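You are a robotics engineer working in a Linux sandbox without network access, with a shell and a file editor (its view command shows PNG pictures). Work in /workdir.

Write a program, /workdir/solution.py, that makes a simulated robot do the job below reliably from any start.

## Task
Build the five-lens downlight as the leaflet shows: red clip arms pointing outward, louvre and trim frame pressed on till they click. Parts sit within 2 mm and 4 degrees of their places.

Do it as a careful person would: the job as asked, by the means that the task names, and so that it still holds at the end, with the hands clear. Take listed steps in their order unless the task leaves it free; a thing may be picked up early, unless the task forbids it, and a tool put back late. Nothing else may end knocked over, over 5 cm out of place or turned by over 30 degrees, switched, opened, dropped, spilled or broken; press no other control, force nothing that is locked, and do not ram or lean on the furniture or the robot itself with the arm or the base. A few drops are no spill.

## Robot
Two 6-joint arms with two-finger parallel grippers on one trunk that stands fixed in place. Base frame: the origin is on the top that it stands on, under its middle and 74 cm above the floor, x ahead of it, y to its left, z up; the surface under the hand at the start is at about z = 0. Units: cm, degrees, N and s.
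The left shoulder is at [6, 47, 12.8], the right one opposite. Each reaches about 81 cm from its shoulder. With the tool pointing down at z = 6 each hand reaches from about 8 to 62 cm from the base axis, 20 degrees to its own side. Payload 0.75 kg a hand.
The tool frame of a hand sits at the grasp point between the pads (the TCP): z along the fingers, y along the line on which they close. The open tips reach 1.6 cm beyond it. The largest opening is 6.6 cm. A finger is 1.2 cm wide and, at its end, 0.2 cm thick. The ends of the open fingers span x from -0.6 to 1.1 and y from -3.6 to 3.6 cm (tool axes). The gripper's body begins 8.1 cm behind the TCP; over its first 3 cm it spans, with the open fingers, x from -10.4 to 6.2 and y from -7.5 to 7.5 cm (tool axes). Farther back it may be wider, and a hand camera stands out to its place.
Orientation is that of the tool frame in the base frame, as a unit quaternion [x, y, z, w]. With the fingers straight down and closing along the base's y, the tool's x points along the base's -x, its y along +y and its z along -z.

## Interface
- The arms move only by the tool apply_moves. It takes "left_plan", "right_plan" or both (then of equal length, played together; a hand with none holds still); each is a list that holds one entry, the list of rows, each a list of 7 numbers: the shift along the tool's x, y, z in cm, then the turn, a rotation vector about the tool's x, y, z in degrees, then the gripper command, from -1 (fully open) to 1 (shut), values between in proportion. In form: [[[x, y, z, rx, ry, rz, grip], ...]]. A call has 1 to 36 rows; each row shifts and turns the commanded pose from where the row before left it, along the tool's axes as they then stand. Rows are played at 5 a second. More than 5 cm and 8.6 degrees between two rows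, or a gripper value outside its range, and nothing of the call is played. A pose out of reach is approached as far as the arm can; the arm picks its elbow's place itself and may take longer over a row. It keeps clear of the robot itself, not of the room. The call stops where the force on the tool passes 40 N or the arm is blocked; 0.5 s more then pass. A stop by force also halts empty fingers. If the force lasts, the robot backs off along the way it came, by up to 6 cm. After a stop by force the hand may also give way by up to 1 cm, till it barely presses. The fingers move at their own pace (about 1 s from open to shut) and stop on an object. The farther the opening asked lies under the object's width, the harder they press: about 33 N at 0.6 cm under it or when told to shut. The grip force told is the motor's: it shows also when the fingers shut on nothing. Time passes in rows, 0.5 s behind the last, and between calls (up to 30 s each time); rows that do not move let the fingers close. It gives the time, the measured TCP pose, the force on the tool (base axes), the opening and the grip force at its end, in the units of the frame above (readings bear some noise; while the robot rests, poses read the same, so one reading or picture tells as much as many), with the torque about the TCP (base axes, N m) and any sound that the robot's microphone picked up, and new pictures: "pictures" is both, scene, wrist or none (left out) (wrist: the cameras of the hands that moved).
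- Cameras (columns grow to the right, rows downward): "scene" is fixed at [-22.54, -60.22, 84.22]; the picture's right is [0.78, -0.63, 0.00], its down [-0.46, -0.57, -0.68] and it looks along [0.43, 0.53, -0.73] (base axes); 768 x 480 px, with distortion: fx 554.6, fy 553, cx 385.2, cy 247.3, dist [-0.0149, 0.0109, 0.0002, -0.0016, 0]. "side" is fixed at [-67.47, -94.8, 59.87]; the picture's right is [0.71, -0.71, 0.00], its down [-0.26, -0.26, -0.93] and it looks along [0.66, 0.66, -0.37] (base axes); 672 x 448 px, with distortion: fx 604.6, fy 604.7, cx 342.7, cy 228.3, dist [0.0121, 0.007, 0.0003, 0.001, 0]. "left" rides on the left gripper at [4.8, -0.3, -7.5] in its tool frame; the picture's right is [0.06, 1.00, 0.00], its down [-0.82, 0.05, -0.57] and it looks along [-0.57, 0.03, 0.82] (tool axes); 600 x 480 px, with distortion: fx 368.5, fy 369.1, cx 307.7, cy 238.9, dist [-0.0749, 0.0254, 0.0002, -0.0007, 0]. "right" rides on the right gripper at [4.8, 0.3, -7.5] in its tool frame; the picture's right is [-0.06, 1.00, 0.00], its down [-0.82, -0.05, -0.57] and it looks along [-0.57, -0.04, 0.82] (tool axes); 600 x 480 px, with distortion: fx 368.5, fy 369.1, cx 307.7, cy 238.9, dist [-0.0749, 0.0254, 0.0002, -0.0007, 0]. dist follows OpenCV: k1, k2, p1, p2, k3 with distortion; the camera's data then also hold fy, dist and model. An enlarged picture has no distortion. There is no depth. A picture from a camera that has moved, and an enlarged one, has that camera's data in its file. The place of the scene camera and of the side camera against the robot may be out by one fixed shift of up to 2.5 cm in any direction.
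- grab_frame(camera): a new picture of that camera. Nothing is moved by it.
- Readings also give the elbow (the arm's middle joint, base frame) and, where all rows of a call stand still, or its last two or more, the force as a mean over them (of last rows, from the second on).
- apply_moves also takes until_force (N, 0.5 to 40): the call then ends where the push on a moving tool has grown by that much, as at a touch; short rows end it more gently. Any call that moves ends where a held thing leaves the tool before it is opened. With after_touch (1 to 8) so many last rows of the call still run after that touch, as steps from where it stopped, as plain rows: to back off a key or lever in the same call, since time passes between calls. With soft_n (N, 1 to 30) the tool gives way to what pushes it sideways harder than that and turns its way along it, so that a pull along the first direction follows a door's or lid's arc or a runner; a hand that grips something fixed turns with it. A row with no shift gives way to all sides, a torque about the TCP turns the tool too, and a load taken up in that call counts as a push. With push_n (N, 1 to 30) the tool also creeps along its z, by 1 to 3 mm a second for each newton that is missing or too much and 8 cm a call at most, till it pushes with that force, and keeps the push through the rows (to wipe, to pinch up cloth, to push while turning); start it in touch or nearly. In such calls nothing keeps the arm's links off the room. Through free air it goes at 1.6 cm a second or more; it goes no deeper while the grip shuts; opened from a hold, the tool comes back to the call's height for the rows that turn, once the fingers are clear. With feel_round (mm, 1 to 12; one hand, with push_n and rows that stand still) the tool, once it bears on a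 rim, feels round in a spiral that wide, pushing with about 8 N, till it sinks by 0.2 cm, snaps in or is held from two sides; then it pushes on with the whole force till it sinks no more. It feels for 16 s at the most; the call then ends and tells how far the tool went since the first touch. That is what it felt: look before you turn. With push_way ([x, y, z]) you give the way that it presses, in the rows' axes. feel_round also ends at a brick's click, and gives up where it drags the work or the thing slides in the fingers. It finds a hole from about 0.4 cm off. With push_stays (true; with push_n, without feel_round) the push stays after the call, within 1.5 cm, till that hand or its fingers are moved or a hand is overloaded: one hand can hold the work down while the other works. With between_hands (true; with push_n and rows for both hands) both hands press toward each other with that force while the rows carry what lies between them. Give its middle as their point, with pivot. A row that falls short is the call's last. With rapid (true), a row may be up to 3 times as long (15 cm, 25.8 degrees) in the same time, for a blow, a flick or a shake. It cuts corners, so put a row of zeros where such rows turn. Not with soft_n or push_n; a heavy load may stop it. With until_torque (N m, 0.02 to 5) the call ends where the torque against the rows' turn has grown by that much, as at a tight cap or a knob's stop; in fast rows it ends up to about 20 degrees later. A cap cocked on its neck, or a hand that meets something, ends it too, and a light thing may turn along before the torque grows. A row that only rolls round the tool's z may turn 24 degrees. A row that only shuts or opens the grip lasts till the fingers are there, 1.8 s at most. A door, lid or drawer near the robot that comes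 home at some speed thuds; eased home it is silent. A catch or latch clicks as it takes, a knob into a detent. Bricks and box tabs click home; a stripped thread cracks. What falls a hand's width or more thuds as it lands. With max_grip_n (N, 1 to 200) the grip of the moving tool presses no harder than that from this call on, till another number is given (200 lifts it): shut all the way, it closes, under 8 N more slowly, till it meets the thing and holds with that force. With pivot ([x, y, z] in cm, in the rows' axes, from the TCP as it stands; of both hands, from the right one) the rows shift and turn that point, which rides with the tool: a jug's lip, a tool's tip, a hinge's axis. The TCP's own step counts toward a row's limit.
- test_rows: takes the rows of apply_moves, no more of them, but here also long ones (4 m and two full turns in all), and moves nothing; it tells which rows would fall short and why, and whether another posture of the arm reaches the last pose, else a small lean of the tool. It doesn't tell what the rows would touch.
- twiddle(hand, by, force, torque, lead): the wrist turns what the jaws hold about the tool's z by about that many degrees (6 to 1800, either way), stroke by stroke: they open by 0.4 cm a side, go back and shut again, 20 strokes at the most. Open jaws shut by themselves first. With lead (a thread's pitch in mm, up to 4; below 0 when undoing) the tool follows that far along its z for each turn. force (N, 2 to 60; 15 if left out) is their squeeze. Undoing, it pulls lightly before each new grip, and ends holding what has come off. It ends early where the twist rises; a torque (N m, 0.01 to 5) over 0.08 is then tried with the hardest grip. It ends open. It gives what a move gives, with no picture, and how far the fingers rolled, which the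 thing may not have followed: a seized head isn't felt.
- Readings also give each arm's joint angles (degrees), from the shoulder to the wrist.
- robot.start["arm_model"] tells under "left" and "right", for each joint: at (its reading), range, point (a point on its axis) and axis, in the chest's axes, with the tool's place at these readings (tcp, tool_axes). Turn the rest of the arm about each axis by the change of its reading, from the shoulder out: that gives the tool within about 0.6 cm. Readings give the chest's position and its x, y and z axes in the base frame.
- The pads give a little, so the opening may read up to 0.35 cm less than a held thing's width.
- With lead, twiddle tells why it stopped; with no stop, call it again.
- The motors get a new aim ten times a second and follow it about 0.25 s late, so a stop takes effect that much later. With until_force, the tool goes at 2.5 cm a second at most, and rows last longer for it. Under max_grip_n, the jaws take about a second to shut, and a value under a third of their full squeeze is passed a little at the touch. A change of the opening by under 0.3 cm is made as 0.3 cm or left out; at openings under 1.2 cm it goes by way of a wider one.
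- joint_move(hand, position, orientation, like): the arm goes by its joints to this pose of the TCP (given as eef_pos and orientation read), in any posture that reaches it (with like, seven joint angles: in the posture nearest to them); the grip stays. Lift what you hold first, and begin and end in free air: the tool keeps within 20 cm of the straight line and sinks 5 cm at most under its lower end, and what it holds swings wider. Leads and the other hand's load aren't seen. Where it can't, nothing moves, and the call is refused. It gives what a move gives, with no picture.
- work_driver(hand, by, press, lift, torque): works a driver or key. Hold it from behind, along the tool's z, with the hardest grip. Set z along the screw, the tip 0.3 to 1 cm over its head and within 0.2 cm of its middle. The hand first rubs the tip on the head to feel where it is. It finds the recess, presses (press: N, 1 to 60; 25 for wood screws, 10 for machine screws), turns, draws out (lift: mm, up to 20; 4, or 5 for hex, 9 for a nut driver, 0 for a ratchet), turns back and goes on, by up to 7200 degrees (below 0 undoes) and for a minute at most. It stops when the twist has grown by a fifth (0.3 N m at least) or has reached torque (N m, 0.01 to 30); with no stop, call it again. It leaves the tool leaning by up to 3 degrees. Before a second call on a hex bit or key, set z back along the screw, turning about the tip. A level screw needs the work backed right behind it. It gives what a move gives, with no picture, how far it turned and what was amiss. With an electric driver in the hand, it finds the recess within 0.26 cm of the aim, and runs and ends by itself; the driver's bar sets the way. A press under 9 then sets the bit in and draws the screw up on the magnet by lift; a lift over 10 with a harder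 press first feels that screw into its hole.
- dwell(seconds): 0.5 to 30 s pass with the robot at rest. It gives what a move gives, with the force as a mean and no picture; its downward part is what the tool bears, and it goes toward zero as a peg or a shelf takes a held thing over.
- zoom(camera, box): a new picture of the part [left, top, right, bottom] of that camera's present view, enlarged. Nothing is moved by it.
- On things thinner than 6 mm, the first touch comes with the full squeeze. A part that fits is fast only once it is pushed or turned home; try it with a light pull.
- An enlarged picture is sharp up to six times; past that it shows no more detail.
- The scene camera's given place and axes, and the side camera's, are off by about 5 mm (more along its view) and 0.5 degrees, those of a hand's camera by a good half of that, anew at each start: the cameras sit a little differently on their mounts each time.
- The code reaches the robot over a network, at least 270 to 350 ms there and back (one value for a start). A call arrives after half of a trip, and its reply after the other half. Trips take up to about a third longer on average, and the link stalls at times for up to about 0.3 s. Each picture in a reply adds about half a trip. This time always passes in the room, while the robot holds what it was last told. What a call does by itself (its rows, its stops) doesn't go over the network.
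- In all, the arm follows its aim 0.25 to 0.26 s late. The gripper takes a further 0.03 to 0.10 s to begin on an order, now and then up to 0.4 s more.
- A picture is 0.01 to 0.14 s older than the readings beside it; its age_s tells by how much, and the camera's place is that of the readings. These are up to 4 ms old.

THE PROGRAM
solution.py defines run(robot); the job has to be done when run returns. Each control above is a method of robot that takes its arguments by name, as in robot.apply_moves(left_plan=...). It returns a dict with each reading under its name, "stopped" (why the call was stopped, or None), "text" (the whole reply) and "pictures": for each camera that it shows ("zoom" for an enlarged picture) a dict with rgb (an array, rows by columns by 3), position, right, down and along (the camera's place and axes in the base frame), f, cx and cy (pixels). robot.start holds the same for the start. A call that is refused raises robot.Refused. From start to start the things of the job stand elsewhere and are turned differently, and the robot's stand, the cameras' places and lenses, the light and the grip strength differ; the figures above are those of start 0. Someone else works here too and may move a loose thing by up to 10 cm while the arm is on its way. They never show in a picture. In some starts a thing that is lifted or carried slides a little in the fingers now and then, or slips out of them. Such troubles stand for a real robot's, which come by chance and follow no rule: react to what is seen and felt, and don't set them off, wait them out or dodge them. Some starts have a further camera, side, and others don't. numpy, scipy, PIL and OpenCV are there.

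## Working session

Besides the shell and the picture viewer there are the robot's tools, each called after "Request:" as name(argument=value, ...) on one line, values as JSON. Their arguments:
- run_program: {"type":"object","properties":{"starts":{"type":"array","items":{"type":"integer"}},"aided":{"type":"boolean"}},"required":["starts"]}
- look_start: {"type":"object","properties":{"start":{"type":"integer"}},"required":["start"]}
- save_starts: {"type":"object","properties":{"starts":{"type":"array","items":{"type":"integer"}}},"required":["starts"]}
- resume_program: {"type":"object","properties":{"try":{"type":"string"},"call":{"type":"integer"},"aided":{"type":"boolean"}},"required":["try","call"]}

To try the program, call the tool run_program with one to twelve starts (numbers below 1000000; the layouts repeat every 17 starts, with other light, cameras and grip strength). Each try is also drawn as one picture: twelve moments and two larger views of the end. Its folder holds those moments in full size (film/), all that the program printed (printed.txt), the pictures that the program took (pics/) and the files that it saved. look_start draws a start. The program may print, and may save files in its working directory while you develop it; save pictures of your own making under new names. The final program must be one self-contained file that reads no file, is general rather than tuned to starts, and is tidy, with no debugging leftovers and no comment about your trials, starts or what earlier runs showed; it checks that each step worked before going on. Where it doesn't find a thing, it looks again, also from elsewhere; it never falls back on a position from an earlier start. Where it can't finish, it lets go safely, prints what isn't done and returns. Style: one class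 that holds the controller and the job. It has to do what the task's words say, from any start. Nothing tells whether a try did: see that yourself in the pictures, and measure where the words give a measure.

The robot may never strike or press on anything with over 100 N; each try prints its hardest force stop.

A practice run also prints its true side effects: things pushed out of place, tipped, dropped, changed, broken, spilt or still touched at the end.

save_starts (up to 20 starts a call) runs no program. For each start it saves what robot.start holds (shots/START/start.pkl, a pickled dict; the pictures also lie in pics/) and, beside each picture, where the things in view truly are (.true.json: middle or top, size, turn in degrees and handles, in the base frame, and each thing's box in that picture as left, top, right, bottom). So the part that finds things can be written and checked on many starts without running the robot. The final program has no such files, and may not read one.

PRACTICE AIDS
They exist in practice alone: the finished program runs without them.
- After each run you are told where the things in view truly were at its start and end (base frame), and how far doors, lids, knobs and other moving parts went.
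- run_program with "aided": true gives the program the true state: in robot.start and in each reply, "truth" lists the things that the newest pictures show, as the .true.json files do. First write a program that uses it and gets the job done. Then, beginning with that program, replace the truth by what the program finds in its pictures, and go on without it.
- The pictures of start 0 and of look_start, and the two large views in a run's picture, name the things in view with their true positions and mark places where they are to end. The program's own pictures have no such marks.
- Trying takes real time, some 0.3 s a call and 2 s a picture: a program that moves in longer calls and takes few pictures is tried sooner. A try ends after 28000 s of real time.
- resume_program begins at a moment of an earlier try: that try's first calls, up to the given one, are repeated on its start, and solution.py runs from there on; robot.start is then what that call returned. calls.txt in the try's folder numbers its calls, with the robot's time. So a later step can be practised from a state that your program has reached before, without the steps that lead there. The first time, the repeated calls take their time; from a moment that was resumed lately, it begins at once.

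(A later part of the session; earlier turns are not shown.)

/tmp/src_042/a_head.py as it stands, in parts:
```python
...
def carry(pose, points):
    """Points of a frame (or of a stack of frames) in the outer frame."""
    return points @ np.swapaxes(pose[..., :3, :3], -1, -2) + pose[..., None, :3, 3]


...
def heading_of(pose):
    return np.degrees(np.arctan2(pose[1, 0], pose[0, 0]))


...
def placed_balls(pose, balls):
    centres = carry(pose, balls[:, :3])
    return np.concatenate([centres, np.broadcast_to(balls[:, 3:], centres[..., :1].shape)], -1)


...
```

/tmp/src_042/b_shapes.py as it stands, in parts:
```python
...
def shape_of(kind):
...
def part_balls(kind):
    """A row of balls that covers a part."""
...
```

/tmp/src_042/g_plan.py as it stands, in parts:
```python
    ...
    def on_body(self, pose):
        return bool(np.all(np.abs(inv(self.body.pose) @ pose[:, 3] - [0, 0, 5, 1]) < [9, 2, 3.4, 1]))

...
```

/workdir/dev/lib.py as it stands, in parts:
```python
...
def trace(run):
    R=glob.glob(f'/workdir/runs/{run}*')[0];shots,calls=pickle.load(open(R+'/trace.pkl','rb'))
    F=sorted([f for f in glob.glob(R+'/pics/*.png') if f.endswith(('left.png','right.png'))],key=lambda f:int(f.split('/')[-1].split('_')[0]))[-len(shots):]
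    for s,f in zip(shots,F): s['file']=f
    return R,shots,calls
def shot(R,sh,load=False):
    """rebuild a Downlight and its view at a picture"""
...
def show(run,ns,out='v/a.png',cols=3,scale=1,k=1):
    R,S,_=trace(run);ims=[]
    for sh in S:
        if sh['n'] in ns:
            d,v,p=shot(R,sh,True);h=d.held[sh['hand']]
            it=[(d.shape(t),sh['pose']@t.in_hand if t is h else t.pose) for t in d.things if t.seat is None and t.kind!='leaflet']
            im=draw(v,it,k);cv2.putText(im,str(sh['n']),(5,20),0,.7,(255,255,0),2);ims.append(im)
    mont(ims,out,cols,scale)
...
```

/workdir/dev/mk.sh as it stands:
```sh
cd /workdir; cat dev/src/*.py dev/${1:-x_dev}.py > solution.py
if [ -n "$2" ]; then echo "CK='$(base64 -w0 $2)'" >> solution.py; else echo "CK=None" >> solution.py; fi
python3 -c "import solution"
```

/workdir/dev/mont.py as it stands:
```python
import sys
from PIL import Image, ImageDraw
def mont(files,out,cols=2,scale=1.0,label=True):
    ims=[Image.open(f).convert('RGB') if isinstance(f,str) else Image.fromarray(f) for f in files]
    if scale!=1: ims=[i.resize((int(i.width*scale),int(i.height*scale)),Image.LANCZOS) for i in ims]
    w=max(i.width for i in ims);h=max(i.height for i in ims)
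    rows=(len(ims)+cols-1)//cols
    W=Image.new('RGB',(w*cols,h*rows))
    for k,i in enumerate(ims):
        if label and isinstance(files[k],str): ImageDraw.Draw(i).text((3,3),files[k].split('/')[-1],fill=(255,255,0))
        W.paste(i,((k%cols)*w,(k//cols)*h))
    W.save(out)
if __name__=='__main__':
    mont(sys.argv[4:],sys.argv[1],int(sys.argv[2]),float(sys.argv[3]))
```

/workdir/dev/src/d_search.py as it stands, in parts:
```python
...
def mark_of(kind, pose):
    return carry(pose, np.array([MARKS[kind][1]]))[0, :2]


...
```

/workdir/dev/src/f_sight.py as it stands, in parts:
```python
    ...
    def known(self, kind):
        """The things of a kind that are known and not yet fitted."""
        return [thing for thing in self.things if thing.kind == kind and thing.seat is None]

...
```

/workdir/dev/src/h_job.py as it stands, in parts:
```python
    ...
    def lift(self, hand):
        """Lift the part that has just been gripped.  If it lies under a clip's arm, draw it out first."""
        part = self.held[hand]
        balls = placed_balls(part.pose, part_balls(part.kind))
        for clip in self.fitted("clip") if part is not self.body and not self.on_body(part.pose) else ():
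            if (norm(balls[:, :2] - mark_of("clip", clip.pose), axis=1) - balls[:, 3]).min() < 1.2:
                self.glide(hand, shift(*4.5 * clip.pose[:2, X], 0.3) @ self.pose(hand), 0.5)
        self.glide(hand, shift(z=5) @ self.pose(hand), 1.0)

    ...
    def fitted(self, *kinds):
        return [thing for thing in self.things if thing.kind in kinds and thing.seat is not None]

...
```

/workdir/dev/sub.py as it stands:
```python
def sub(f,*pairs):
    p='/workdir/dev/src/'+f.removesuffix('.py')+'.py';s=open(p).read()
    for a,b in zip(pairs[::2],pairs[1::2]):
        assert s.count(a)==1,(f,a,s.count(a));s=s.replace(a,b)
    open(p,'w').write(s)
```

```bash
cd /workdir; cat dev/src/f_sight.py; cat dev/x_dev.py; ls runs | tail -30
```

```text
    # ---- seeing

    def grab(self, hand):
        """A picture from a hand's camera, with the readings that go with it."""
        self.play(hand, [], pictures="wrist")
        return self.state["pictures"][hand]

    def calibrate(self, hand):
        """Find from the look of the fingertips where the camera sits on the hand."""
        picture = self.grab(hand)
        mount, gap = inv(self.pose(hand)) @ camera_pose(picture), self.gap(hand)
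        view = masked(make_view(picture, mount), [finger_corners(gap, side, 3.2, 7.2) for side in SIDES])
        guesses = variants(view, np.eye(4), depths=np.linspace(-0.09, 0.09, 7))
        fingers = finger_shape(gap, 0.05)
        found = locate(view, fingers, guesses, 27, keep=5, spread=(1.0, 0.7))
        found = fit(view, fingers, found.pose, spread=(1.0, 0.7))
        self.mount[hand] = inv(found.pose) @ mount if found.support > 0.5 else mount
        self.log("calibrate", round(found.support, 2), seen_from(np.eye(4), found.pose))
        return found.support > 0.8

    def view(self, hand, picture, load=False):
        """A hand's picture without what the robot hides.  With load, the fingertips and
        what they hold stay in."""
        pose, gap, part = self.pose(hand), self.gap(hand), self.held[hand]
        view = make_view(picture, pose @ self.mount[hand])
        view = masked(view, [carry(pose, finger_corners(gap + wider, side, low, 7.2)) for side in SIDES
                             for wider, low in ((0, 3 * load), (1, 3), (3, 4))], 3)
        if part and not load:
            view = masked(view, [carry(pose @ part.in_hand, shape_of(part.kind).corners)], 7)
        return view

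    def look(self, hand):
        return self.view(hand, self.grab(hand))

    def holder(self):
        return next((hand for hand in HANDS if self.held[hand]), None)

    def known(self, kind):
        """The things of a kind that are known and not yet fitted."""
        return [thing for thing in self.things if thing.kind == kind and thing.seat is None]

    def kit(self):
        """The pose of the kitting board, or None if it has not been seen."""
        return next((thing.pose for thing in self.known("kit")), None)

    def assembly(self):
        return [thing for thing in self.things if thing.kind == "body" or thing.seat is not None]

    def shape(self, thing):
        return self.product if thing.kind == "body" else shape_of(thing.kind)

    def neighbours(self, thing):
        """Shapes and poses of the things that may show beside or in front of a thing."""
        return [(self.shape(other), other.pose) for other in self.things
                if other is not thing and other.seat is None and other.kind != "leaflet"
                and other not in self.held.values() and norm((other.pose - thing.pose)[:2, 3])
                < self.shape(other).high[0] + self.shape(thing).high[0] + 2]

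    def note(self, kind, pose, thing=None):
        """Record where a thing is.  What is fitted to the body goes with it."""
        if thing is None and kind not in SMALL:
            thing = self.body if kind == "body" else next(iter(self.known(kind)), None)
        thing = thing or Thing(kind, pose)
        if thing not in self.things:
            self.things.append(thing)
        thing.pose = pose
        if kind == "body":
            for part in self.things:
                if part.seat is not None:
                    part.pose = pose @ part.seat
        return thing

    def note_fit(self, kind, pose, found):
        """Record where a long thing is, and how well the picture has matched it."""
        thing = self.note(kind, pose)
        thing.evidence = max(found.support * found.share, thing.evidence - 0.03)
        return thing

    def level(self, hand, fits):
        """Learn a hand's joint offsets from fits of things that lie flat on the table."""
        doubt = self.doubt[hand] + np.diag([0.05, 0.1, 0.1, 0.25, 0.25, 0.2]) ** 2
        rates, change = jacobian(hand, self.joints(hand)), np.zeros(6)
        for found in fits:
            lever = (found.pose - self.pose(hand))[:3, 3]
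            effect = np.vstack([rates[2] + np.radians(np.cross(rates[3:].T, lever)[:, 2]), rates[3:5]])
            flat = standing(*found.pose[:2, 3], heading_of(found.pose))
            miss = between(found.pose, flat)[2:5] - effect @ change
            noise = 4 * found.covariance[2:5, 2:5] + np.diag([0.15, 0.8, 0.8]) ** 2
            weight = inv(effect @ doubt @ effect.T + noise)
            if miss @ weight @ miss < 16:
                gain = doubt @ effect.T @ weight
                change, doubt = change + gain @ miss, doubt - gain @ effect @ doubt
        self.doubt[hand] = doubt
        self.offsets[hand], self.aim[hand] = self.offsets[hand] + change, self.aim[hand] + change

    def find_leaflet(self, view, guesses):
        found = locate(view, shape_of("leaflet"), guesses, 27, keep=5, spread=(3, 2))
        if found.support > 0.5 and found.share > 0.2:
            pose = grounded(view, found.pose, 0.0)
            for leaflet in self.known("leaflet"):
                pose = moved(leaflet.pose, 0.4 * between(leaflet.pose, pose))
            self.note("leaflet", pose)

    def table_view(self, hand, picture, spare=0.0):
        """A hand's picture without the robot and the leaflet, which is taken larger by the share spare."""
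        solids = [box(-1, 1, -1, 1, -1, 1) * 0.8 * ball[3] + ball[:3] for ball in MAST_BALLS[:10]]
        solids += [carry(leaflet.pose, shape_of("leaflet").corners * (1 + spare)) for leaflet in self.known("leaflet")]
        return masked(self.view(hand, picture), solids)

    def sight(self, view, kind, kit=None, height=0.0):
        """The best fit of a long thing, where it is known to be or anywhere else, or None."""
        shape = self.product if kind == "body" else shape_of(kind)
        under = [] if kit is None else [(shape_of("kit"), kit)]
        facing = [np.ones(3), -np.ones(3)] if kind == "kit" or kind in TOPPLED else [self.body.pose[:3, X]]
        fits = find_long(view, shape, kit, under, height, facing)
        for thing in self.known(kind):
            fits = [found for found in fits if found.support * found.share > thing.evidence - 0.15
                    or norm((found.pose - thing.pose)[:2, 3]) < 14]
            found = locate(view, shape, variants(view, thing.pose, (-2, 0, 2)), 21, under, keep=2, spread=(1.0, 2.0))
            if found.support > 0.65 and found.share > (0.15 if kind == "kit" else 0.45):
                fits.append(found)
        return max(fits, key=lambda found: found.support + 0.2 * found.share, default=None)

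    def sight_fallen(self, view, kind):
        """The kind and the fit of a long thing, which may have toppled."""
        best = self.sight(view, kind)
        least = max(best.support + 0.03, 0.7) if best else 0.7
        for other in [other for other in TOPPLED if upright(other) == kind and kind in self.fallen]:
            found = self.sight(view, other)
            if found and found.support > least:
                kind, best, least = other, found, found.support + 0.03
        return kind, best

    def take_stock(self, hand):
        """Look through a hand's camera and bring the list of things up to date.  Returns
        those that were seen."""
        picture = self.grab(hand)
        view, before = self.table_view(hand, picture, 0.1), self.pose(hand)
        taken = [upright(thing.kind) for thing in self.things if thing.seat is not None or thing in self.held.values()]
        fits = [self.sight_fallen(view, kind) for kind in ("kit", "body", "carrier", "louvre", "trim")
                if kind not in taken]
        fits = {kind: found for kind, found in fits if found}
        self.level(hand, fits.values())
        seen = []
        for kind, found in fits.items():
            pose = self.pose(hand) @ inv(before) @ found.pose
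            if kind == "body" and self.body.seen_by:
                if norm(between(self.body.pose, pose) / [1, 1, 2, 9, 9, 4]) < 2.5:
                    pose = self.body.pose
                else:
                    self.body.seen_by = None
            self.things = [thing for thing in self.things if thing.kind == kind or upright(thing.kind) != upright(kind)]
            self.fallen.discard(kind)
            seen.append(self.note_fit(kind, pose, found))

        view = self.view(hand, picture)
        for leaflet in self.known("leaflet"):
            if shows(view, carry(leaflet.pose, np.linspace([0, -21, 0], [0, 21, 0], 20))).mean() > 0.4:
                self.find_leaflet(view, variants(view, leaflet.pose, (-4, 0, 4), slides=(-3, 0, 3)))
        view = self.table_view(hand, picture)
        if "board" not in taken:
            found = self.sight(view, "board", self.kit(), 1.5)
            seen += [self.note_fit("board", found.pose, found)] if found else []
        view = masked(view, [carry(part.pose, shape_of(part.kind).corners) for part in self.assembly()
                             if not self.carried(part)], 2)
        for kind in SMALL:
            seen += self.note_small(view, kind) if self.free_seats(kind) else []
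        self.things = [thing for thing in self.things if thing in seen or not self.gone(view, thing)]
        return seen

    def gone(self, view, thing):
        """Whether a view shows the place of a loose part that it has no fit for, and no sign of it."""
        if thing.kind not in SEATS or thing.seat is not None or self.carried(thing):
            return False
        place = carry(thing.pose, part_balls(thing.kind)[:, None, :3] + box(-1, 1, -1, 1, 0, 0))
        return shows(view, place).mean() > 0.9 and not (thing.kind in SMALL and any(
            norm(mark - mark_of(thing.kind, thing.pose)) < 2.5 for mark in self.marks(view, thing.kind)))

    def marks(self, view, kind):
        """Places where a view may show the mark of a loose lens or clip."""
        large = [thing for thing in self.things if not self.carried(thing)
                 and (thing.kind not in (kind, "kit", "leaflet", "lens") or thing.seat is not None)]
        for score, mark in spot(view, MARKS[kind][0], [0], 24, self.kit()):
            x, y = mark[:2, 3]
            covered = any((planes @ inv(thing.pose) @ [x, y, thing.pose[2, 3] + 0.1, 1]).max() < 0.3
                          for thing in large for planes in bounds_of(thing.kind))
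            if score > 0.35 and not covered:
                yield mark[:2, 3]

    def note_small(self, view, kind):
        """Record the loose lenses or clips that a view shows, and return them."""
        seen = []
        for x, y in self.marks(view, kind):
            found = find_small(view, kind, x, y, self.kit())
            support, share = {"lens": (0.66, 0.7), "clip": (0.5, 0.6)}[kind]
            if found.support < support or found.share < share:
                continue
            distance = {thing: norm(mark_of(kind, thing.pose) - mark_of(kind, found.pose))
                        for thing in self.known(kind) if thing not in self.held.values()}
            if all(distance[thing] > 1.5 for thing in seen):
                near = [thing for thing in distance if distance[thing] < 3.5 and thing not in seen]
                seen.append(self.note(kind, found.pose, min(near, key=distance.get, default=None)))
        return seen

    def track(self, view, thing, reach=15, steady=False):
        """Fit a thing close to where it is expected.  With steady, its height is well known."""
        depths, slides = ((0,), (-0.5, 0, 0.5)) if steady else ((-0.03, 0, 0.03), (0,))
        guesses = variants(view, thing.pose, (-2, 0, 2), depths, slides)
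        swing = 0.7 if thing.kind == "lens" else 2.0 if steady else 3.0  # a lens's outline hides its tilt
        found = locate(view, self.shape(thing), guesses, reach, self.neighbours(thing), keep=2 + 2 * steady,
                       spread=(1.0, swing), firm=np.array([0, 0, 0.2]) if steady else None)
        self.log("  track", thing.kind, round(found.support, 2), seen_from(thing.pose, found.pose))
        if (found.support < (0.38 if thing is self.body else 0.45)
                or steady and abs((found.pose - thing.pose)[2, 3]) > 0.9):
            raise Setback(f"the {thing.kind} is not where it was")
        return found.pose

    def follow(self, view, thing, reach=15):
        """Note where a view shows a thing now.  It is lost if that is not close to where it was."""
        try:
            self.note(thing.kind, self.track(view, thing, reach), thing)
        except Setback:
            self.lose(thing)
            raise

    def dropped(self, hand):
        return self.held[hand] and self.gap(hand) < WIDTH[self.held[hand].kind] - 0.6

    def check_hold(self, hand, picture, strict=True, margin=0.18):
        """See how the hand holds its part.  Returns whether the part has slid in the fingers, which
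        is believed if it makes the picture match better by margin."""
        part, pose = self.held[hand], self.pose(hand)
        if self.dropped(hand):
            raise Setback(f"the {part.kind} is not in the fingers")
        view, shape, before = self.view(hand, picture, load=True), self.shape(part), pose @ part.in_hand
        others = [(finger_shape(max(self.gap(hand), WIDTH[part.kind]) + 0.08, 9), pose)] + [
            (self.shape(thing), thing.pose) for thing in self.things
            if thing is not part and thing.seat is None and norm((thing.pose - pose)[:2, 3]) < 40]
        found = kept = fit(view, shape, before, others, reaches=(3, 2), spread=(0.01, 0.1))
        if kept.support < 0.88 - margin:
            found = find_held(view, part, shape, pose, others)
            self.log("    refit", round(found.support, 2), seen_from(before, found.pose))
            if found.support < kept.support + min(margin, 0.5 * kept.support):
                found = kept
        self.log("  hold", round(kept.support, 2), round(found.support, 2), seen_from(before, found.pose))
        if found.support < (0.22 if part.kind == "lens" else 0.45):
            part.misses += 1
            if strict:
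                raise Setback(f"the {part.kind} is not seen in the fingers")
            return False
        part.in_hand = inv(pose) @ found.pose
        return norm(between(before, found.pose) / [1, 1, 1, 10, 10, 10]) > 0.15

    # ---- searching

    def vantages(self, hand, target, distance, steep=10, across=False):
        """Hand poses from which the camera sees the pose target, the most convenient first.
        The line of sight should be steep degrees off the vertical.  With across, the target's
        length should lie across the picture, above the fingertips."""
        angles = np.array(list(product(range(0, 360, 15), (-5, 10, 20, 30, 40, 50, 60))), float)
        slant = target @ turn(Z, angles[:, 0]) @ turn(Y, angles[:, 1])
        poses = slant @ shift(z=distance) @ turn(Y, -12 if across else -20) @ shift(-4.4, 0, -9.15)
        joints = posture(hand, poses)
        room = self.arm_room(hand, joints, self.load_balls(hand), floor=4.0)
        sight = carry(slant, np.array([[0, 0, z] for z in np.linspace(4, distance, 12)]))
        hidden = (norm(sight[:, :, None] - MAST_BALLS[:, :3], axis=-1) < MAST_BALLS[:, 3]).any((1, 2))
        cost = (np.abs(np.nan_to_num(joints) - self.joints(hand)).max(1) / 6 + 40 * hidden
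                + np.abs(angles[:, 1] - steep) * (1 + (steep > 30)) - 2 * np.minimum(room, 4)
                + across * 60 * np.cos(np.radians(angles[:, 0])) ** 2)
        return [poses[i] for i in np.argsort(cost) if room[i] > 1]

    def face(self, hand, target, distance, steep=10, across=False, anew=False):
        """Bring a hand's camera to where it sees target.  Returns whether that worked."""
        self.make_way_for(hand)
        if not self.held[hand]:
            self.opening[hand] = FULL_GAP
        poses = [pose for pose in self.vantages(hand, target, distance, steep, across)
                 if not anew or norm(between(self.pose(hand), pose)[3:]) > 22]
        return any(self.travel(hand, pose) for pose in poses[:3])

    def hints(self, kinds):
        """Places where the scene camera shows something like these parts."""
        for hand in HANDS:
            self.park(hand)
        picture = self.robot.grab_frame(camera="scene")["pictures"]["scene"]
        view, places = make_view(picture, camera_pose(picture)), []
        for kind in kinds:
            shape, headings = (MARKS[kind][0], [0]) if kind in SMALL else (shape_of(kind), np.arange(0, 180, 6))
            spots = [pose[:2, 3] for score, pose in spot(view, shape, headings, 20, self.kit()) if score > 0.3]
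            places += [place for place in spots if self.clearance(np.array([[*place, 1, 0]]), floor=-9) > 4][:3]
        return places

    def missing(self, wanted):
        there = [upright(thing.kind) for thing in self.things if thing.seat is None]
        return [kind for kind in dict.fromkeys(wanted) if there.count(kind) < wanted.count(kind)]

    def search(self, wanted, near=()):
        """Look until the wanted kinds of part are known: near the given places, where the
        scene camera hints, and then all over the table."""
        def places():
            yield from near
            yield from self.hints(self.missing(wanted))
            for side, x, y in product(SIDES, (45, 25, 5), (42, 24, 6)):
                yield np.array([x, side * y]) + self.random.uniform(-3, 3, 2)

        for x, y in places() if self.missing(wanted) else ():
            hand = min(HANDS, key=lambda hand: abs(SHOULDER[hand][Y] - y) + 30 * bool(self.held[hand]))
            if self.face(hand, shift(x, y), 34):
                self.take_stock(hand)
            if not self.missing(wanted):
                break
        return not self.missing(wanted)

    def survey(self):
        """Find the leaflet, calibrate both hands and look the table over."""
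        picture = self.state["pictures"]["scene"]
        self.find_leaflet(make_view(picture, camera_pose(picture)), [
            standing(*place) for place in product(range(25, 60, 10), range(-20, 21, 10), range(-14, 15, 7))])
        for hand in HANDS:
            for pose in (PARKED[hand], shift(-4) @ PARKED[hand] @ turn(Z, 30), PARKED[hand] @ turn(Z, -30)):
                self.travel(hand, pose)
                if self.calibrate(hand):
                    break
        self.look_round()

    def look_round(self):
        for hand, side in zip(HANDS[::-1], SIDES[::-1]):
            for x, y in ((34, 30), (14, 26), (8, 8), (30, 6)):
                if self.face(hand, shift(x, side * y), 42):
                    self.take_stock(hand)


import time, pickle
np.set_printoptions(precision=2,suppress=True,linewidth=190)
NAMES={'narrow downlight body':'body','wide led board':'board','lens carrier':'carrier','cone lens':'lens','spring clip':'clip','glare louvre':'louvre','trim frame':'trim','leaflet':'leaflet','kitting board':'kit'}
PROF=0
import ctypes
cv2.setNumThreads(1)
class Spy:
    def __init__(s,robot): s.r=robot;s.n=0;s.start=robot.start;s.Refused=robot.Refused;s.d=None;s.calls=[]
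    def __getattr__(s,k):
        def f(**kw):
            s.n+=1;o=getattr(s.r,k)(**kw);t=o.get('text','')
            s.calls.append((s.n,k,{a:b for a,b in o.items() if a!='pictures'},{h:s.d.aim[h].copy() for h in HANDS}))
            if k=='apply_moves' and (o['stopped'] or any(w in t.lower() for w in('sound','click','thud','out of reach','heard'))):
                s.d.log('REPLY',o['stopped'],[l[:150] for l in t.split('\n') if any(w in l.lower() for w in('sound','click','thud','reach','heard','stop'))])
            return o
        return f
def run(robot):
    spy=Spy(robot);d=Downlight(spy);spy.d=d;F=open('log.txt','w')
    def log(*w): print('%d %.0fs'%(spy.n,d.state.get('time_s',0)),*w,file=F,flush=True)
    d.log=log
    rec=d.recover
    def recover():
        import sys
        log('SETBACK',sys.exc_info()[1]);rec()
    d.recover=recover
    add=d.add
    def add2(kind):
        pickle.dump({k:v for k,v in vars(d).items() if k in('offsets','doubt','aim','aim_known','slack','opening','mount','last_seen','mislaid','balked','site')}|{'things':[dict(vars(t),held=[h for h in HANDS if d.held[h] is t]) for t in d.things]},open('ck_%d.pkl'%spy.n,'wb'));log('== add',kind);return add(kind)
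    d.add=add2
    grab=d.grab;shots=[]
    def grab2(hand):
        p=grab(hand);shots.append(dict(n=spy.n,hand=hand,pose=d.pose(hand),gap=d.gap(hand),mount=d.mount.get(hand),things=[dict(vars(t),held=t is d.held[hand]) for t in d.things],picture={k:v for k,v in p.items() if k!='rgb'},truth=d.state.get('truth')));return p
    d.grab=grab2
    if CK:
        import base64
        c=pickle.loads(base64.b64decode(CK));T=c.pop('things');c.pop('held',0);c.pop('product',0);vars(d).update(c);so=list(d.product.solids)
        for t in T:
            hs=t.pop('held',[]);t=Thing(**t);d.things.append(t)
            for h in hs: d.held[h]=t
            if t.kind=='body': d.body=t
            if t.seat is not None:
                t.seat=min((s@y for s in SEATS[t.kind] for y in symmetries(t.kind,True)),key=lambda s:norm(s-t.seat));so+=[(carry(t.seat,a),k) for a,k in shape_of(t.kind).solids]
        d.product=make_shape(so,.15);d.survey=lambda:None;se_=d.search;d.search=lambda *a:vars(d).pop("search");sub_=d.set_up_body
        def first(): d.set_up_body=sub_
        d.set_up_body=first
    if "HOOK" in globals(): HOOK(d)
    import cProfile;pr=cProfile.Profile(time.process_time) if 0 else cProfile.Profile()
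    try: pr.runcall(d.build) if PROF else d.build()
    finally:
        PROF and pr.dump_stats('prof.bin')
        log('cpu %.0f'%time.process_time());pickle.dump((shots,spy.calls),open('trace.pkl','wb'))
037_start94
038_start85
039_start100
039_start101
039_start102
039_start103
039_start105
039_start83
039_start85
039_start95
039_start96
039_start97
039_start98
039_start99
040_start96
041_start102
042_start106
042_start107
042_start108
042_start109
042_start110
042_start111
042_start112
042_start113
042_start114
042_start115
042_start119
042_start136
043_start136
044_start136
```

```bash
cd /workdir; cat dev/lib.py; ls runs/044_start136 runs/044_start136/pics | head -60; grep -v "hold\|track\|judge\|press" runs/044_start136/log.txt | head -60; cat dev/x_shk.py | tail -20
```

```text
import os;os.environ['OPENBLAS_NUM_THREADS']='1'
import glob,pickle,json,sys,time
exec(compile(''.join(open(_f).read() for _f in sorted(glob.glob('/workdir/dev/src/*.py'))),'/workdir/solution.py','exec'))
sys.path.insert(0,'/workdir/dev')
from mont import mont
np.set_printoptions(precision=2,suppress=True,linewidth=170)
NAMES={'narrow downlight body':'body','wide led board':'board','lens carrier':'carrier','cone lens':'lens','spring clip':'clip','glare louvre':'louvre','trim frame':'trim','leaflet':'leaflet','kitting board':'kit'}
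def truth(s,cams=('scene','side','left','right')):
    seen={}
    for c in cams:
        try: L=json.load(open(f'/workdir/shots/{s}/pics/000_{c}.true.json'))
        except FileNotFoundError: continue
        for t in (L if isinstance(L,list) else L['things']):
            if t['name'] in NAMES: seen[(t['name'],tuple(t['centre']))]=dict(t,kind=NAMES[t['name']])
    return list(seen.values())
def start(s): return pickle.load(open(f'/workdir/shots/{s}/start.pkl','rb'))
def draw(view,items,k=1,crop=None,gamma=.7):
    im=cv2.resize((255*(view.rgb.clip(0,255)/255)**gamma*np.where(view.free>0,1,.6)[...,None]).astype(np.uint8),None,fx=k,fy=k,interpolation=cv2.INTER_CUBIC);al=[]
    for n,(sh,pose,*o) in enumerate(items):
        e=outline(view,sh,pose,o[0] if o else ())
        if len(e.points)==0: continue
        px=project(view,carry(pose,e.points));al.append(px)
        for u in px: cv2.circle(im,tuple(int(round(16*v)) for v in(u+.5)*k-.5),10,[(255,0,255),(0,0,255),(255,128,0)][n%3],-1,cv2.LINE_AA,4)
    if crop and al:
        al=np.vstack(al);a=np.maximum((al.min(0)-crop)*k,0).astype(int);b=((al.max(0)+crop)*k).astype(int);im=im[a[1]:b[1],a[0]:b[0]]
    return im
def pinch(D,c):
    P=shift(*D[c+'_eef_pos']);P[:3,:3]=Rotation.from_quat(D[c+'_orientation']).as_matrix();return P@TOOL_TO_PINCH
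def survey(s):
    D,L=pickle.load(open(f'/workdir/runs/015_start{s}/survey.pkl','rb'));T=[dict(t,kind=NAMES[t['name']]) for t in D['truth'] if t['name'] in NAMES]
    V=[]
    for tag,c,p,st in L:
        v=make_view(p,camera_pose(p));v.picture=p
        if c in HANDS: v=masked(v,[carry(pinch(st,c),finger_corners(6.6,g,0,7.2)) for g in SIDES],20)
        v.cam=c;v.tag=tag;v.state=st;V.append(v)
    return T,V
def diag(view,sh,pose,others=(),k=4,crop=10,gamma=.6,size=600):
    e=outline(view,sh,pose,others);px=project(view,carry(pose,e.points));off,st=edge_offsets(view,e,px,2);f=st*np.exp(-off**2)
    a=np.maximum(px.min(0)-crop,0).astype(int);b=(px.max(0)+crop).astype(int);sub=view.rgb[a[1]:b[1],a[0]:b[0]];k=min(size/max(sub.shape[:2]),10)
    im=cv2.resize((255*(sub.clip(0,255)/255)**gamma).astype(np.uint8),None,fx=k,fy=k,interpolation=cv2.INTER_CUBIC)
    for u,g in zip(px,f): cv2.circle(im,tuple(int(round(16*v)) for v in(u-a+.5)*k-.5),18,(255,0,255) if g>.5 else (255,255,0) if g>.1 else (0,80,255),-1,cv2.LINE_AA,4)
    return im
from PIL import Image
def trace(run):
    R=glob.glob(f'/workdir/runs/{run}*')[0];shots,calls=pickle.load(open(R+'/trace.pkl','rb'))
    F=sorted([f for f in glob.glob(R+'/pics/*.png') if f.endswith(('left.png','right.png'))],key=lambda f:int(f.split('/')[-1].split('_')[0]))[-len(shots):]
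    for s,f in zip(shots,F): s['file']=f
    return R,shots,calls
def shot(R,sh,load=False):
    """rebuild a Downlight and its view at a picture"""
    f=sh['file'];p=dict(sh['picture'],rgb=np.array(Image.open(f).convert('RGB')))
    d=Downlight.__new__(Downlight);h=sh['hand'];d.things=[];d.held={k:None for k in HANDS};d.mount={h:sh['mount']};d.pose=lambda _:sh['pose'];d.gap=lambda _:sh['gap'];so=list(shape_of('body').solids)
    for t in sh['things']:
        t=dict(t);hd=t.pop('held');th=Thing(**t);d.things.append(th)
        if hd: d.held[h]=th
        if th.kind=='body': d.body=th
        if th.seat is not None: so+=[(carry(th.seat,c),k) for c,k in shape_of(th.kind).solids]
    d.product=make_shape(so,.15) if len(so)>len(shape_of('body').solids) else shape_of('body')
    return d,d.view(h,p,load),p
def show(run,ns,out='v/a.png',cols=3,scale=1,k=1):
    R,S,_=trace(run);ims=[]
    for sh in S:
        if sh['n'] in ns:
            d,v,p=shot(R,sh,True);h=d.held[sh['hand']]
            it=[(d.shape(t),sh['pose']@t.in_hand if t is h else t.pose) for t in d.things if t.seat is None and t.kind!='leaflet']
            im=draw(v,it,k);cv2.putText(im,str(sh['n']),(5,20),0,.7,(255,255,0),2);ims.append(im)
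    mont(ims,out,cols,scale)
def truths(sh): return [dict(t,kind=NAMES[t['name']]) for t in (sh['truth'] or []) if t['name'] in NAMES]
def rebuild(s,sh):
    d=Downlight(SimpleNamespace(start=start(s%17)))
    for t in sh['things']:
        t=dict(t);hd=t.pop('held');th=Thing(**t);d.things.append(th)
        if hd: d.held[sh['hand']]=th
        if th.kind=='body': d.body=th;d.site=th.pose
    d.product=assembled([t for t in d.things if t.seat is not None])
    return d
runs/044_start136:
calls.txt
ck_0.pkl
ck_158.pkl
ck_52.pkl
film
film.png
log.txt
pics
printed.txt
solution.py
trace.pkl

runs/044_start136/pics:
1002_left.json
1002_left.png
1005_right.json
1005_right.png
1023_left.json
1023_left.png
1026_left.json
1026_left.png
1031_right.json
1031_right.png
1034_right.json
1034_right.png
1037_right.json
1037_right.png
1039_right.json
1039_right.png
1047_right.json
1047_right.png
1050_right.json
1050_right.png
1067_right.json
1067_right.png
1070_right.json
1070_right.png
1073_right.json
1073_right.png
1076_right.json
1076_right.png
1084_right.json
1084_right.png
1088_right.json
1088_right.png
1090_right.json
1090_right.png
1092_right.json
1092_right.png
1102_right.json
1102_right.png
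1108_right.json
1108_right.png
1115_right.json
1115_right.png
1118_right.json
1118_right.png
1123_left.json
1123_left.png
0 1584s == add trim
4 1590s inspect 0.67
4 1590s    stray 0.38 [-0.01  0.02  0.03  3.21 -0.09  0.89]
7 1597s inspect 0.75
7 1597s    stray 0.41 [ 0.12 -0.26  0.54  0.01 -0.67 -0.22]
10 1604s fetch trim right 4.8 [ 27.03 -11.86   0.19]
14 1610s grasp [  0.14   0.     0.27   0.   -10.     0.  ]
26 1630s     refit 0.8 [ 0.04  0.03 -0.04  0.4   0.18 -0.  ]
26 1630s in hand [  0.12  -0.03   0.16  -0.4  -10.78   0.04] 5.3
29 1636s inspect 0.7
29 1636s    stray 0.26 [ 1.57 -1.38 -1.56  1.32  2.58  3.58]
29 1636s    stray 0.8 [ 0.09  0.01 -0.18  0.99  4.46 -0.26]
32 1641s inspect 0.71
37 1653s inspect 0.63
37 1653s    stray 0.39 [-0.06 -0.38  0.19  1.03  4.01 -8.57]
37 1653s SETBACK a clip does not sit right
52 1679s == add clip
57 1688s inspect 0.63
57 1688s    stray 0.41 [-0.12 -0.43  0.23 -0.2   3.57 -8.19]
60 1693s inspect 0.68
60 1693s    stray 0.43 [ 0.63 -0.51  0.42  4.33  3.01 -8.43]
65 1704s fetch clip right 61.0 [24.24 -2.88  1.56]
69 1712s grasp [  0.24   0.    -0.43   0.   -15.     0.  ]
81 1732s     refit 0.61 [-0.08 -0.15  0.14  0.46  1.96 -0.14]
81 1732s in hand [  0.65   0.15  -0.66  -0.44 -17.15   0.2 ] 1.67
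84 1740s     refit 0.56 [  0.36   0.05  -0.74   2.06 -19.65  -0.4 ]
97 1761s fetch clip right 4.7 [30.96 -6.01  1.25]
104 1774s grasp [  0.12   0.    -0.45   0.     0.   180.  ]
117 1795s     refit 0.73 [-0.   -0.02 -0.   -0.49 -0.16  1.06]
117 1795s in hand [  0.2    0.02  -0.58  -0.24  -0.76 178.93] 1.49
121 1807s     refit 0.7 [ 0.   -0.    0.01  0.08  0.05 -0.05]
123 1811s     refit 0.7 [-0.   -0.   -0.    0.27 -0.24  0.03]
125 1815s     refit 0.69 [-0.01 -0.    0.01  0.21 -0.02 -0.04]
125 1815s two sides [ 0.05  0.04  0.05  0.44  0.12 -0.16]
135 1830s     refit 0.71 [-0.06  0.    0.11  0.65  0.97  0.04]
135 1830s entry [-0.01  0.02 -1.67 -0.06  0.06  0.16]
141 1838s     refit 0.71 [-0.05  0.01  0.09  0.78  1.45 -0.26]
141 1838s lowered [-0.02 -0.12  1.17  0.07 -0.05  0.2 ]
147 1850s inspect 0.64
150 1856s inspect 0.67
155 1869s inspect 0.67
158 1875s inspect 0.66
158 1875s    wedged 0.39
158 1875s == add trim
158 1875s fetch trim right 4.3 [ 27.4  -20.98  -0.02]
167 1895s grasp [  0.14   0.     0.27   0.   -10.     0.  ]
179 1915s     refit 0.78 [ 0.03  0.03 -0.01  0.3   0.32 -0.01]
179 1915s in hand [  0.38  -0.03   0.18  -0.3  -10.78   0.04] 5.3
186 1930s two sides [-0.08 -0.16 -0.12 -0.86 -0.13 -0.93]
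197 1946s entry [-0.03 -0.   -1.38  0.16  0.25 -0.13]
205 1956s     refit 0.83 [-0.05 -0.    0.02  0.05  0.54  0.17]
205 1956s lowered [-0.01  0.02  0.13 -0.24  0.49  0.14]
211 1969s inspect 0.69
239 2016s REPLY None ['heard: snap']
244 2028s inspect 0.63
247 2035s inspect 0.57
249 2042s cpu 62
    if CK:
        import base64
        c=pickle.loads(base64.b64decode(CK));T=c.pop('things');c.pop('held',0);c.pop('product',0);vars(d).update(c);so=list(d.product.solids)
        for t in T:
            hs=t.pop('held',[]);t=Thing(**t);d.things.append(t)
            for h in hs: d.held[h]=t
            if t.kind=='body': d.body=t
            if t.seat is not None:
                t.seat=min((s@y for s in SEATS[t.kind] for y in symmetries(t.kind,True)),key=lambda s:norm(s-t.seat));so+=[(carry(t.seat,a),k) for a,k in shape_of(t.kind).solids]
        d.product=make_shape(so,.15);d.survey=lambda:None;se_=d.search;d.search=lambda *a:vars(d).pop("search");sub_=d.set_up_body
        def first(): d.set_up_body=sub_
        d.set_up_body=first
    if "HOOK" in globals(): HOOK(d)
    import cProfile;pr=cProfile.Profile(time.process_time) if 0 else cProfile.Profile()
    try: pr.runcall(d.build) if PROF else d.build()
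    finally:
        PROF and pr.dump_stats('prof.bin')
        log('cpu %.0f'%time.process_time());pickle.dump((shots,spy.calls),open('trace.pkl','wb'))

def HOOK(d): d.shaken=True
```

```bash
cd /workdir; cat > /tmp/t1.py <<'E'
exec(open('dev/lib.py').read())
R,S,C=trace('044_start136')
for sh in S[:9]:
    print(sh['n'],sh['hand'])
    for t in sh['things']:
        if t['kind'] in('trim','clip','body'): print('   ',t['kind'],t['pose'][:3,3],round(heading_of(t['pose'])),t['seat'] is not None,t['held'])
sh=[s for s in S if s['n']<26][-1]
d,v,p=shot(R,sh)
tr=d.known('trim')[0]
balls=placed_balls(tr.pose,part_balls('trim'));print(balls)
for c in d.fitted('clip'): print(mark_of('clip',c.pose),(norm(balls[:,:2]-mark_of('clip',c.pose),axis=1)-balls[:,3]).min())
print(d.on_body(tr.pose))
for n,k,o,a in C[18:27]: print(n,k,o['right_eef_pos'],o['right_finger_gap'])
show('044_start136',[s['n'] for s in S[:9]],scale=.8)
E
python3 /tmp/t1.py
```

```text
4 right
    body [30.37  3.02 -0.07] 48 False False
    clip [25.07 -2.85  2.67] -132 True False
    clip [35.77  8.91  2.39] 48 True False
    trim [30.46  3.04  4.41] 48 True False
7 right
    body [30.54  3.04 -0.02] 48 False False
    clip [25.21 -2.83  2.64] -132 True False
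    clip [35.93  8.91  2.52] 48 True False
    trim [30.59  3.04  4.46] 48 True False
10 right
    body [30.54  3.01 -0.02] 48 False False
    clip [25.27 -2.92  2.61] -132 True False
    clip [35.83  8.97  2.54] 48 True False
13 right
    body [30.54  3.01 -0.02] 48 False False
    clip [25.27 -2.92  2.61] -132 True False
    clip [35.83  8.97  2.54] 48 True False
    trim [ 27.03 -11.86   0.19] -96 False False
16 right
    body [30.54  3.01 -0.02] 48 False False
    clip [25.27 -2.92  2.61] -132 True False
    clip [35.83  8.97  2.54] 48 True False
    trim [ 27.17 -11.77   0.04] -96 False False
20 right
    body [30.54  3.01 -0.02] 48 False False
    clip [25.27 -2.92  2.61] -132 True False
    clip [35.83  8.97  2.54] 48 True False
    trim [ 27.24 -11.82  -0.  ] -96 False False
26 right
    body [30.54  3.01 -0.02] 48 False False
    clip [25.27 -2.92  2.61] -132 True False
    clip [35.83  8.97  2.54] 48 True False
    trim [ 27.24 -11.77  -0.01] -96 False True
29 right
    body [30.54  3.01 -0.02] 48 False False
    clip [25.27 -2.92  2.61] -132 True False
    clip [35.83  8.97  2.54] 48 True False
    trim [ 27.24 -11.77  -0.01] -96 False True
32 right
    body [30.81  3.11 -0.01] 47 False False
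    clip [25.38 -2.76  2.43] -133 True False
    clip [36.14  8.94  2.74] 47 True False
    trim [ 27.24 -11.77  -0.01] -96 False True
[[ 27.92  -5.09   0.64   2.77]
 [ 27.69  -7.34   0.63   2.77]
 [ 27.47  -9.58   0.61   2.77]
 [ 27.24 -11.82   0.6    2.77]
 [ 27.02 -14.07   0.58   2.77]
 [ 26.8  -16.31   0.57   2.77]
 [ 26.57 -18.56   0.55   2.77]]
[23.48 -4.94] 1.6770337300468787
[37.62 10.99] 16.013829592198537
False
19 apply_moves [27.73, -11.97, 2.44] 6.6
20 apply_moves [27.74, -11.94, 2.47] 6.6
21 apply_moves [27.66, -12.06, 2.1] 6.6
22 apply_moves [27.68, -11.96, 2.1] 6.6
23 apply_moves [27.62, -12.0, 1.75] 6.6
24 apply_moves [27.58, -12.01, 1.68] 5.3
25 apply_moves [27.59, -12.03, 6.65] 5.3
26 apply_moves [27.59, -12.0, 6.69] 5.3Traceback (most recent call last):
  File "/tmp/t1.py", line 13, in <module>
    for n,k,o,a in C[18:27]: print(n,k,o['right_eef_pos'],o['right_finger_gap'])
                                       ~^^^^^^^^^^^^^^^^^
KeyError: 'right_eef_pos'
```

View /workdir/v/a.png

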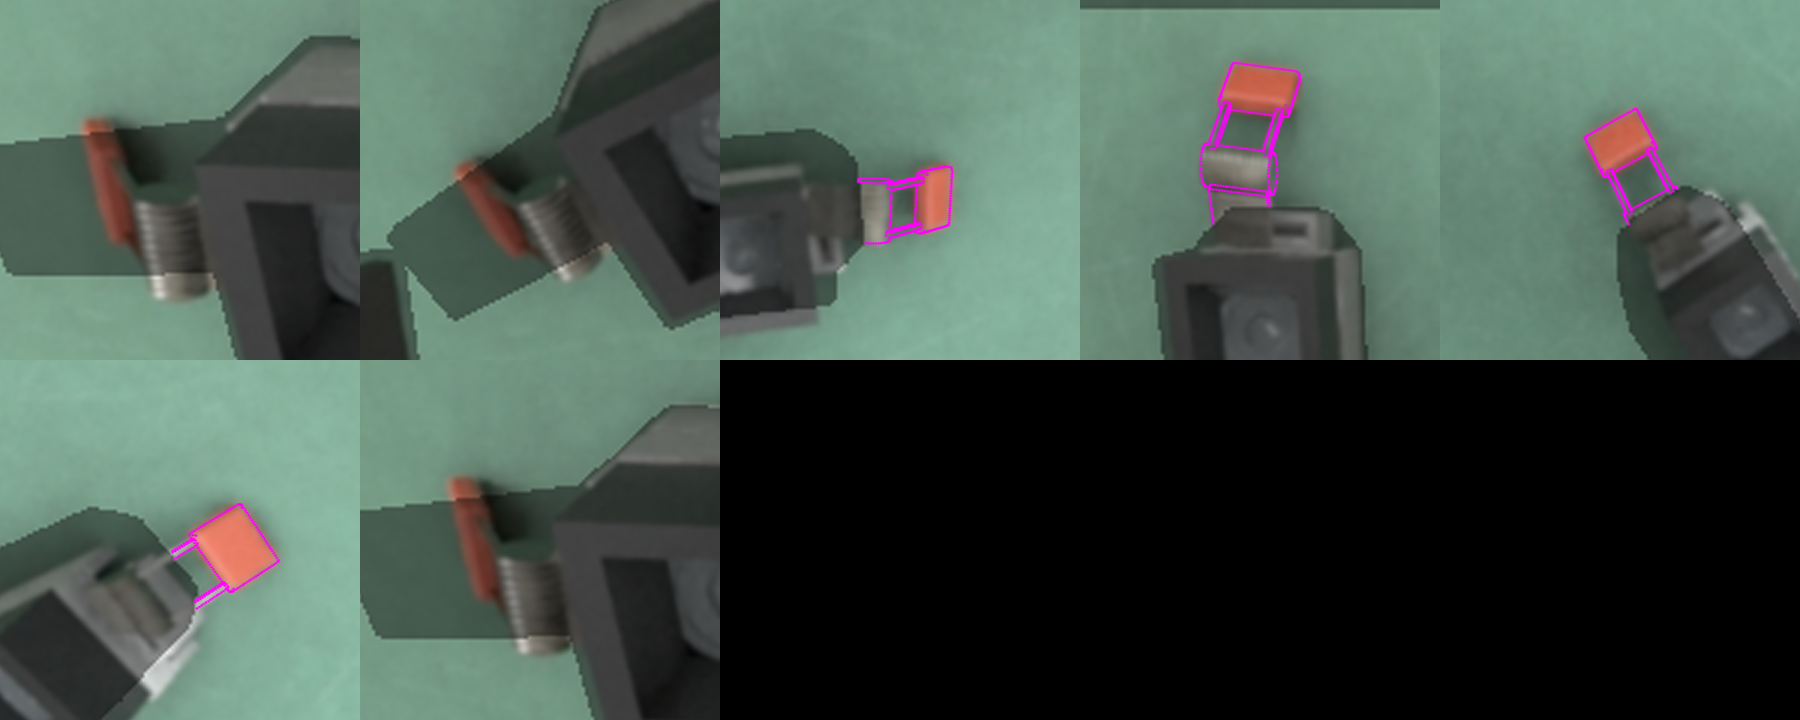

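```bash
cd /workdir; cat > /tmp/e.py <<'E'
exec(open('dev/sub.py').read())
sub('h_job','''        part = self.held[hand]
        balls = placed_balls(part.pose, part_balls(part.kind))
        for clip in self.fitted("clip") if part is not self.body and not self.on_body(part.pose) else ():
            if (norm(balls[:, :2] - mark_of("clip", clip.pose), axis=1) - balls[:, 3]).min() < 1.2:
''','''        part = self.held[hand]
        shape = shape_of(part.kind)
        for clip in self.fitted("clip") if part is not self.body and not self.on_body(part.pose) else ():
            arm = carry(inv(part.pose) @ clip.pose, np.linspace([0.5, 0, 0], [3, 0, 0], 4))
            if np.maximum(shape.low - arm, arm - shape.high)[:, :2].max(1).min() < 1.1:
''')
E
python3 /tmp/e.py; sh dev/mk.sh x_dev runs/042_start119/ck_582.pkl; grep -n "== add\|SETBACK" runs/042_start119/log.txt | head -30
```

```text
11:70 151s == add board
27:110 212s SETBACK the arm fell short
28:111 215s == add board
44:140 261s == add carrier
77:262 458s == add lens
104:310 531s == add lens
150:441 746s == add lens
177:490 820s == add lens
204:535 890s == add lens
239:582 960s == add clip
260:621 1022s SETBACK the clip is not seen in the fingers
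261:622 1026s == add clip
280:656 1072s SETBACK the clip is not seen in the fingers
281:657 1076s == add clip
305:689 1129s SETBACK not everything sits right after fitting the clip
306:689 1129s == add clip
353:781 1286s == add clip
360:848 1437s SETBACK no clip was found
361:848 1437s == add clip
368:915 1583s SETBACK no clip was found
369:915 1583s == add clip
376:982 1723s SETBACK no clip was found
377:982 1723s == add clip
384:1049 1860s SETBACK no clip was found
385:1077 1919s == add clip
392:1144 2060s SETBACK no clip was found
393:1144 2060s == add clip
400:1208 2192s SETBACK no clip was found
401:1208 2192s == add clip
408:1275 2341s SETBACK no clip was found
```

Request:
resume_program(try="042_start119", call=582, aided=true)

```text
start 119: the program ran to its end; ended at 1521 s after 347 calls; force stops 0; side effects: none; picture: runs/045_start119/film.png
truly, at the start (base frame, cm): narrow downlight body middle [19.3, -1.9, 1.4], turned -176.0 degrees; wide led board middle [21.5, 24.2, 1.7], turned -90.0 degrees; lens carrier middle [-2.5, -23.9, 0.7], turned 152.0 degrees; cone lens middle [33.3, 24.7, 0.8], turned -153.0 degrees; cone lens middle [7.9, 21.8, 0.8], turned -21.0 degrees; cone lens middle [14.9, 16.2, 1.4], turned 179.0 degrees; cone lens middle [9.2, 16.6, 0.8], turned -97.0 degrees; cone lens middle [35.4, -5.0, 0.8], turned -3.0 degrees; spring clip middle [31.1, 44.5, 0.3], turned 49.0 degrees; spring clip middle [30.6, 14.2, 1.1], turned 173.0 degrees; glare louvre middle [9.2, -9.7, 1.3], turned -2.0 degrees; trim frame middle [25.9, -16.0, 0.6], turned -78.0 degrees; leaflet middle [51.2, -1.3, 13.3], turned -92.0 degrees; kitting board middle [21.5, 24.2, 1.0], turned -90.0 degrees
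truly, at the end (base frame, cm): narrow downlight body middle [28.0, 2.4, 1.4], turned 31.0 degrees; wide led board middle [28.1, 2.4, 2.0], turned 31.0 degrees; lens carrier middle [28.0, 2.4, 2.7], turned 31.0 degrees; cone lens middle [28.0, 2.4, 3.1], turned -85.0 degrees; cone lens middle [23.4, -0.4, 3.1], turned 29.0 degrees; cone lens middle [30.3, 3.8, 3.1], turned -140.0 degrees; cone lens middle [32.7, 5.2, 3.1], turned 114.0 degrees; cone lens middle [25.7, 1.0, 3.1], turned -67.0 degrees; spring clip middle [19.9, -2.5, 2.0], turned -149.0 degrees; spring clip middle [36.1, 7.3, 2.0], turned 31.0 degrees; glare louvre middle [28.0, 2.4, 4.1], turned -149.0 degrees; trim frame middle [28.0, 2.4, 5.1], turned -149.0 degrees; kitting board middle [21.5, 24.2, 1.0], turned -90.0 degrees
Setback: the louvre is not where it was.
The downlight is built.
```

```bash
cd /workdir; grep -v "hold\|track\|judge\|press\|refit\|wedged" runs/045_start119/log.txt | head -70; grep -n "self.log\|def log" dev/src/*.py | wc -l;  awk 'length>115 {print FILENAME": "length}' dev/src/*.py | wc -l; awk 'length>120 {print FILENAME": "FNR": "length}' dev/src/*.py; python3 -m pyflakes --version; python3 -m pycodestyle --version
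```

```text
0 960s == add clip
0 960s fetch clip left -0.3 [32.73 13.5   1.52]
7 971s grasp [ 0.12  0.   -0.45  0.    0.    0.  ]
23 994s in hand [-0.06  0.05 -0.54  0.62  5.42 -0.91] 1.48
35 1018s fetch clip left 1.5 [30.9  -5.79  2.21]
39 1022s grasp [ 0.12  0.   -0.45  0.    0.    0.  ]
54 1044s in hand [ 0.25  0.   -0.51 -0.86 -1.59  2.28] 1.48
61 1057s two sides [ 0.03 -0.01  0.03 -0.87  0.39  0.28]
72 1072s entry [-0.01  0.03 -1.8   0.17  0.12 -0.05]
82 1084s lowered [-0.    0.15  0.47  0.34  6.54  0.44]
88 1096s inspect 0.62
88 1096s == add clip
88 1096s fetch clip left 3.1 [29.87 43.9   1.49]
92 1103s grasp [ 0.16  0.   -0.45  0.   -5.    0.  ]
106 1124s in hand [ 0.14  0.   -0.51 -0.32 -8.6   1.24] 1.48
113 1140s two sides [-0.05 -0.08  0.03  0.78 -0.03  0.09]
124 1155s entry [ 0.    0.07 -1.96  0.28  0.08  0.24]
135 1169s lowered [ 0.03 -0.09  0.28 -0.35  3.86  0.21]
141 1180s inspect 0.64
141 1180s == add louvre
141 1180s fetch louvre right 46.0 [  9.41 -10.07  -0.01]
147 1191s grasp [ -5.68   0.     0.91   0.   -10.     0.  ]
150 1197s SETBACK the louvre is not where it was
151 1200s == add louvre
154 1204s fetch louvre right 56.3 [-0.44 -8.13  0.13]
158 1213s grasp [ 5.35  0.    1.06  0.   40.    0.  ]
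172 1234s in hand [ 5.38 -0.02  0.99 -0.74 40.34  0.54] 3.31
175 1241s inspect 0.67
178 1246s inspect 0.62
183 1258s inspect 0.63
196 1283s fetch louvre right 1.8 [33.93 -8.79  0.01]
205 1296s grasp [0.  0.  0.9 0.  0.  0. ]
221 1320s in hand [ 0.2  -0.03  0.61 -0.83 -0.69  0.14] 3.31
228 1332s two sides [-0.01 -0.2  -0.17 -1.23 -0.24  0.15]
232 1338s entry [ 0.01  0.03 -1.32 -0.03  0.25  0.01]
241 1348s lowered [ 0.12  0.09  0.22  0.26 -0.02 -0.06]
249 1358s REPLY None ['heard: snap']
256 1372s inspect 0.78
256 1372s == add trim
256 1372s fetch trim right 5.4 [ 25.41 -15.68   0.08]
260 1377s grasp [-0.14  0.    0.27  0.   10.    0.  ]
278 1404s in hand [ 0.05 -0.03  0.13 -0.35  9.54 -0.2 ] 5.33
285 1417s two sides [-0.04  0.24 -0.16  1.41  0.31 -0.59]
294 1430s entry [-0.03 -0.01 -1.21 -0.29  0.09  0.04]
303 1441s lowered [-0.02  0.04  0.06 -0.17  0.73  0.15]
309 1453s inspect 0.73
337 1497s REPLY None ['heard: snap']
342 1507s inspect 0.7
342 1507s    stray 0.54 [-0.   -0.    0.14 -0.48 -0.01  0.16]
345 1513s inspect 0.51
347 1520s cpu 62
17
12
dev/src/h_job.py: 296: 121
python3.13: No module named pyflakes
python3.13: No module named pycodestyle
```

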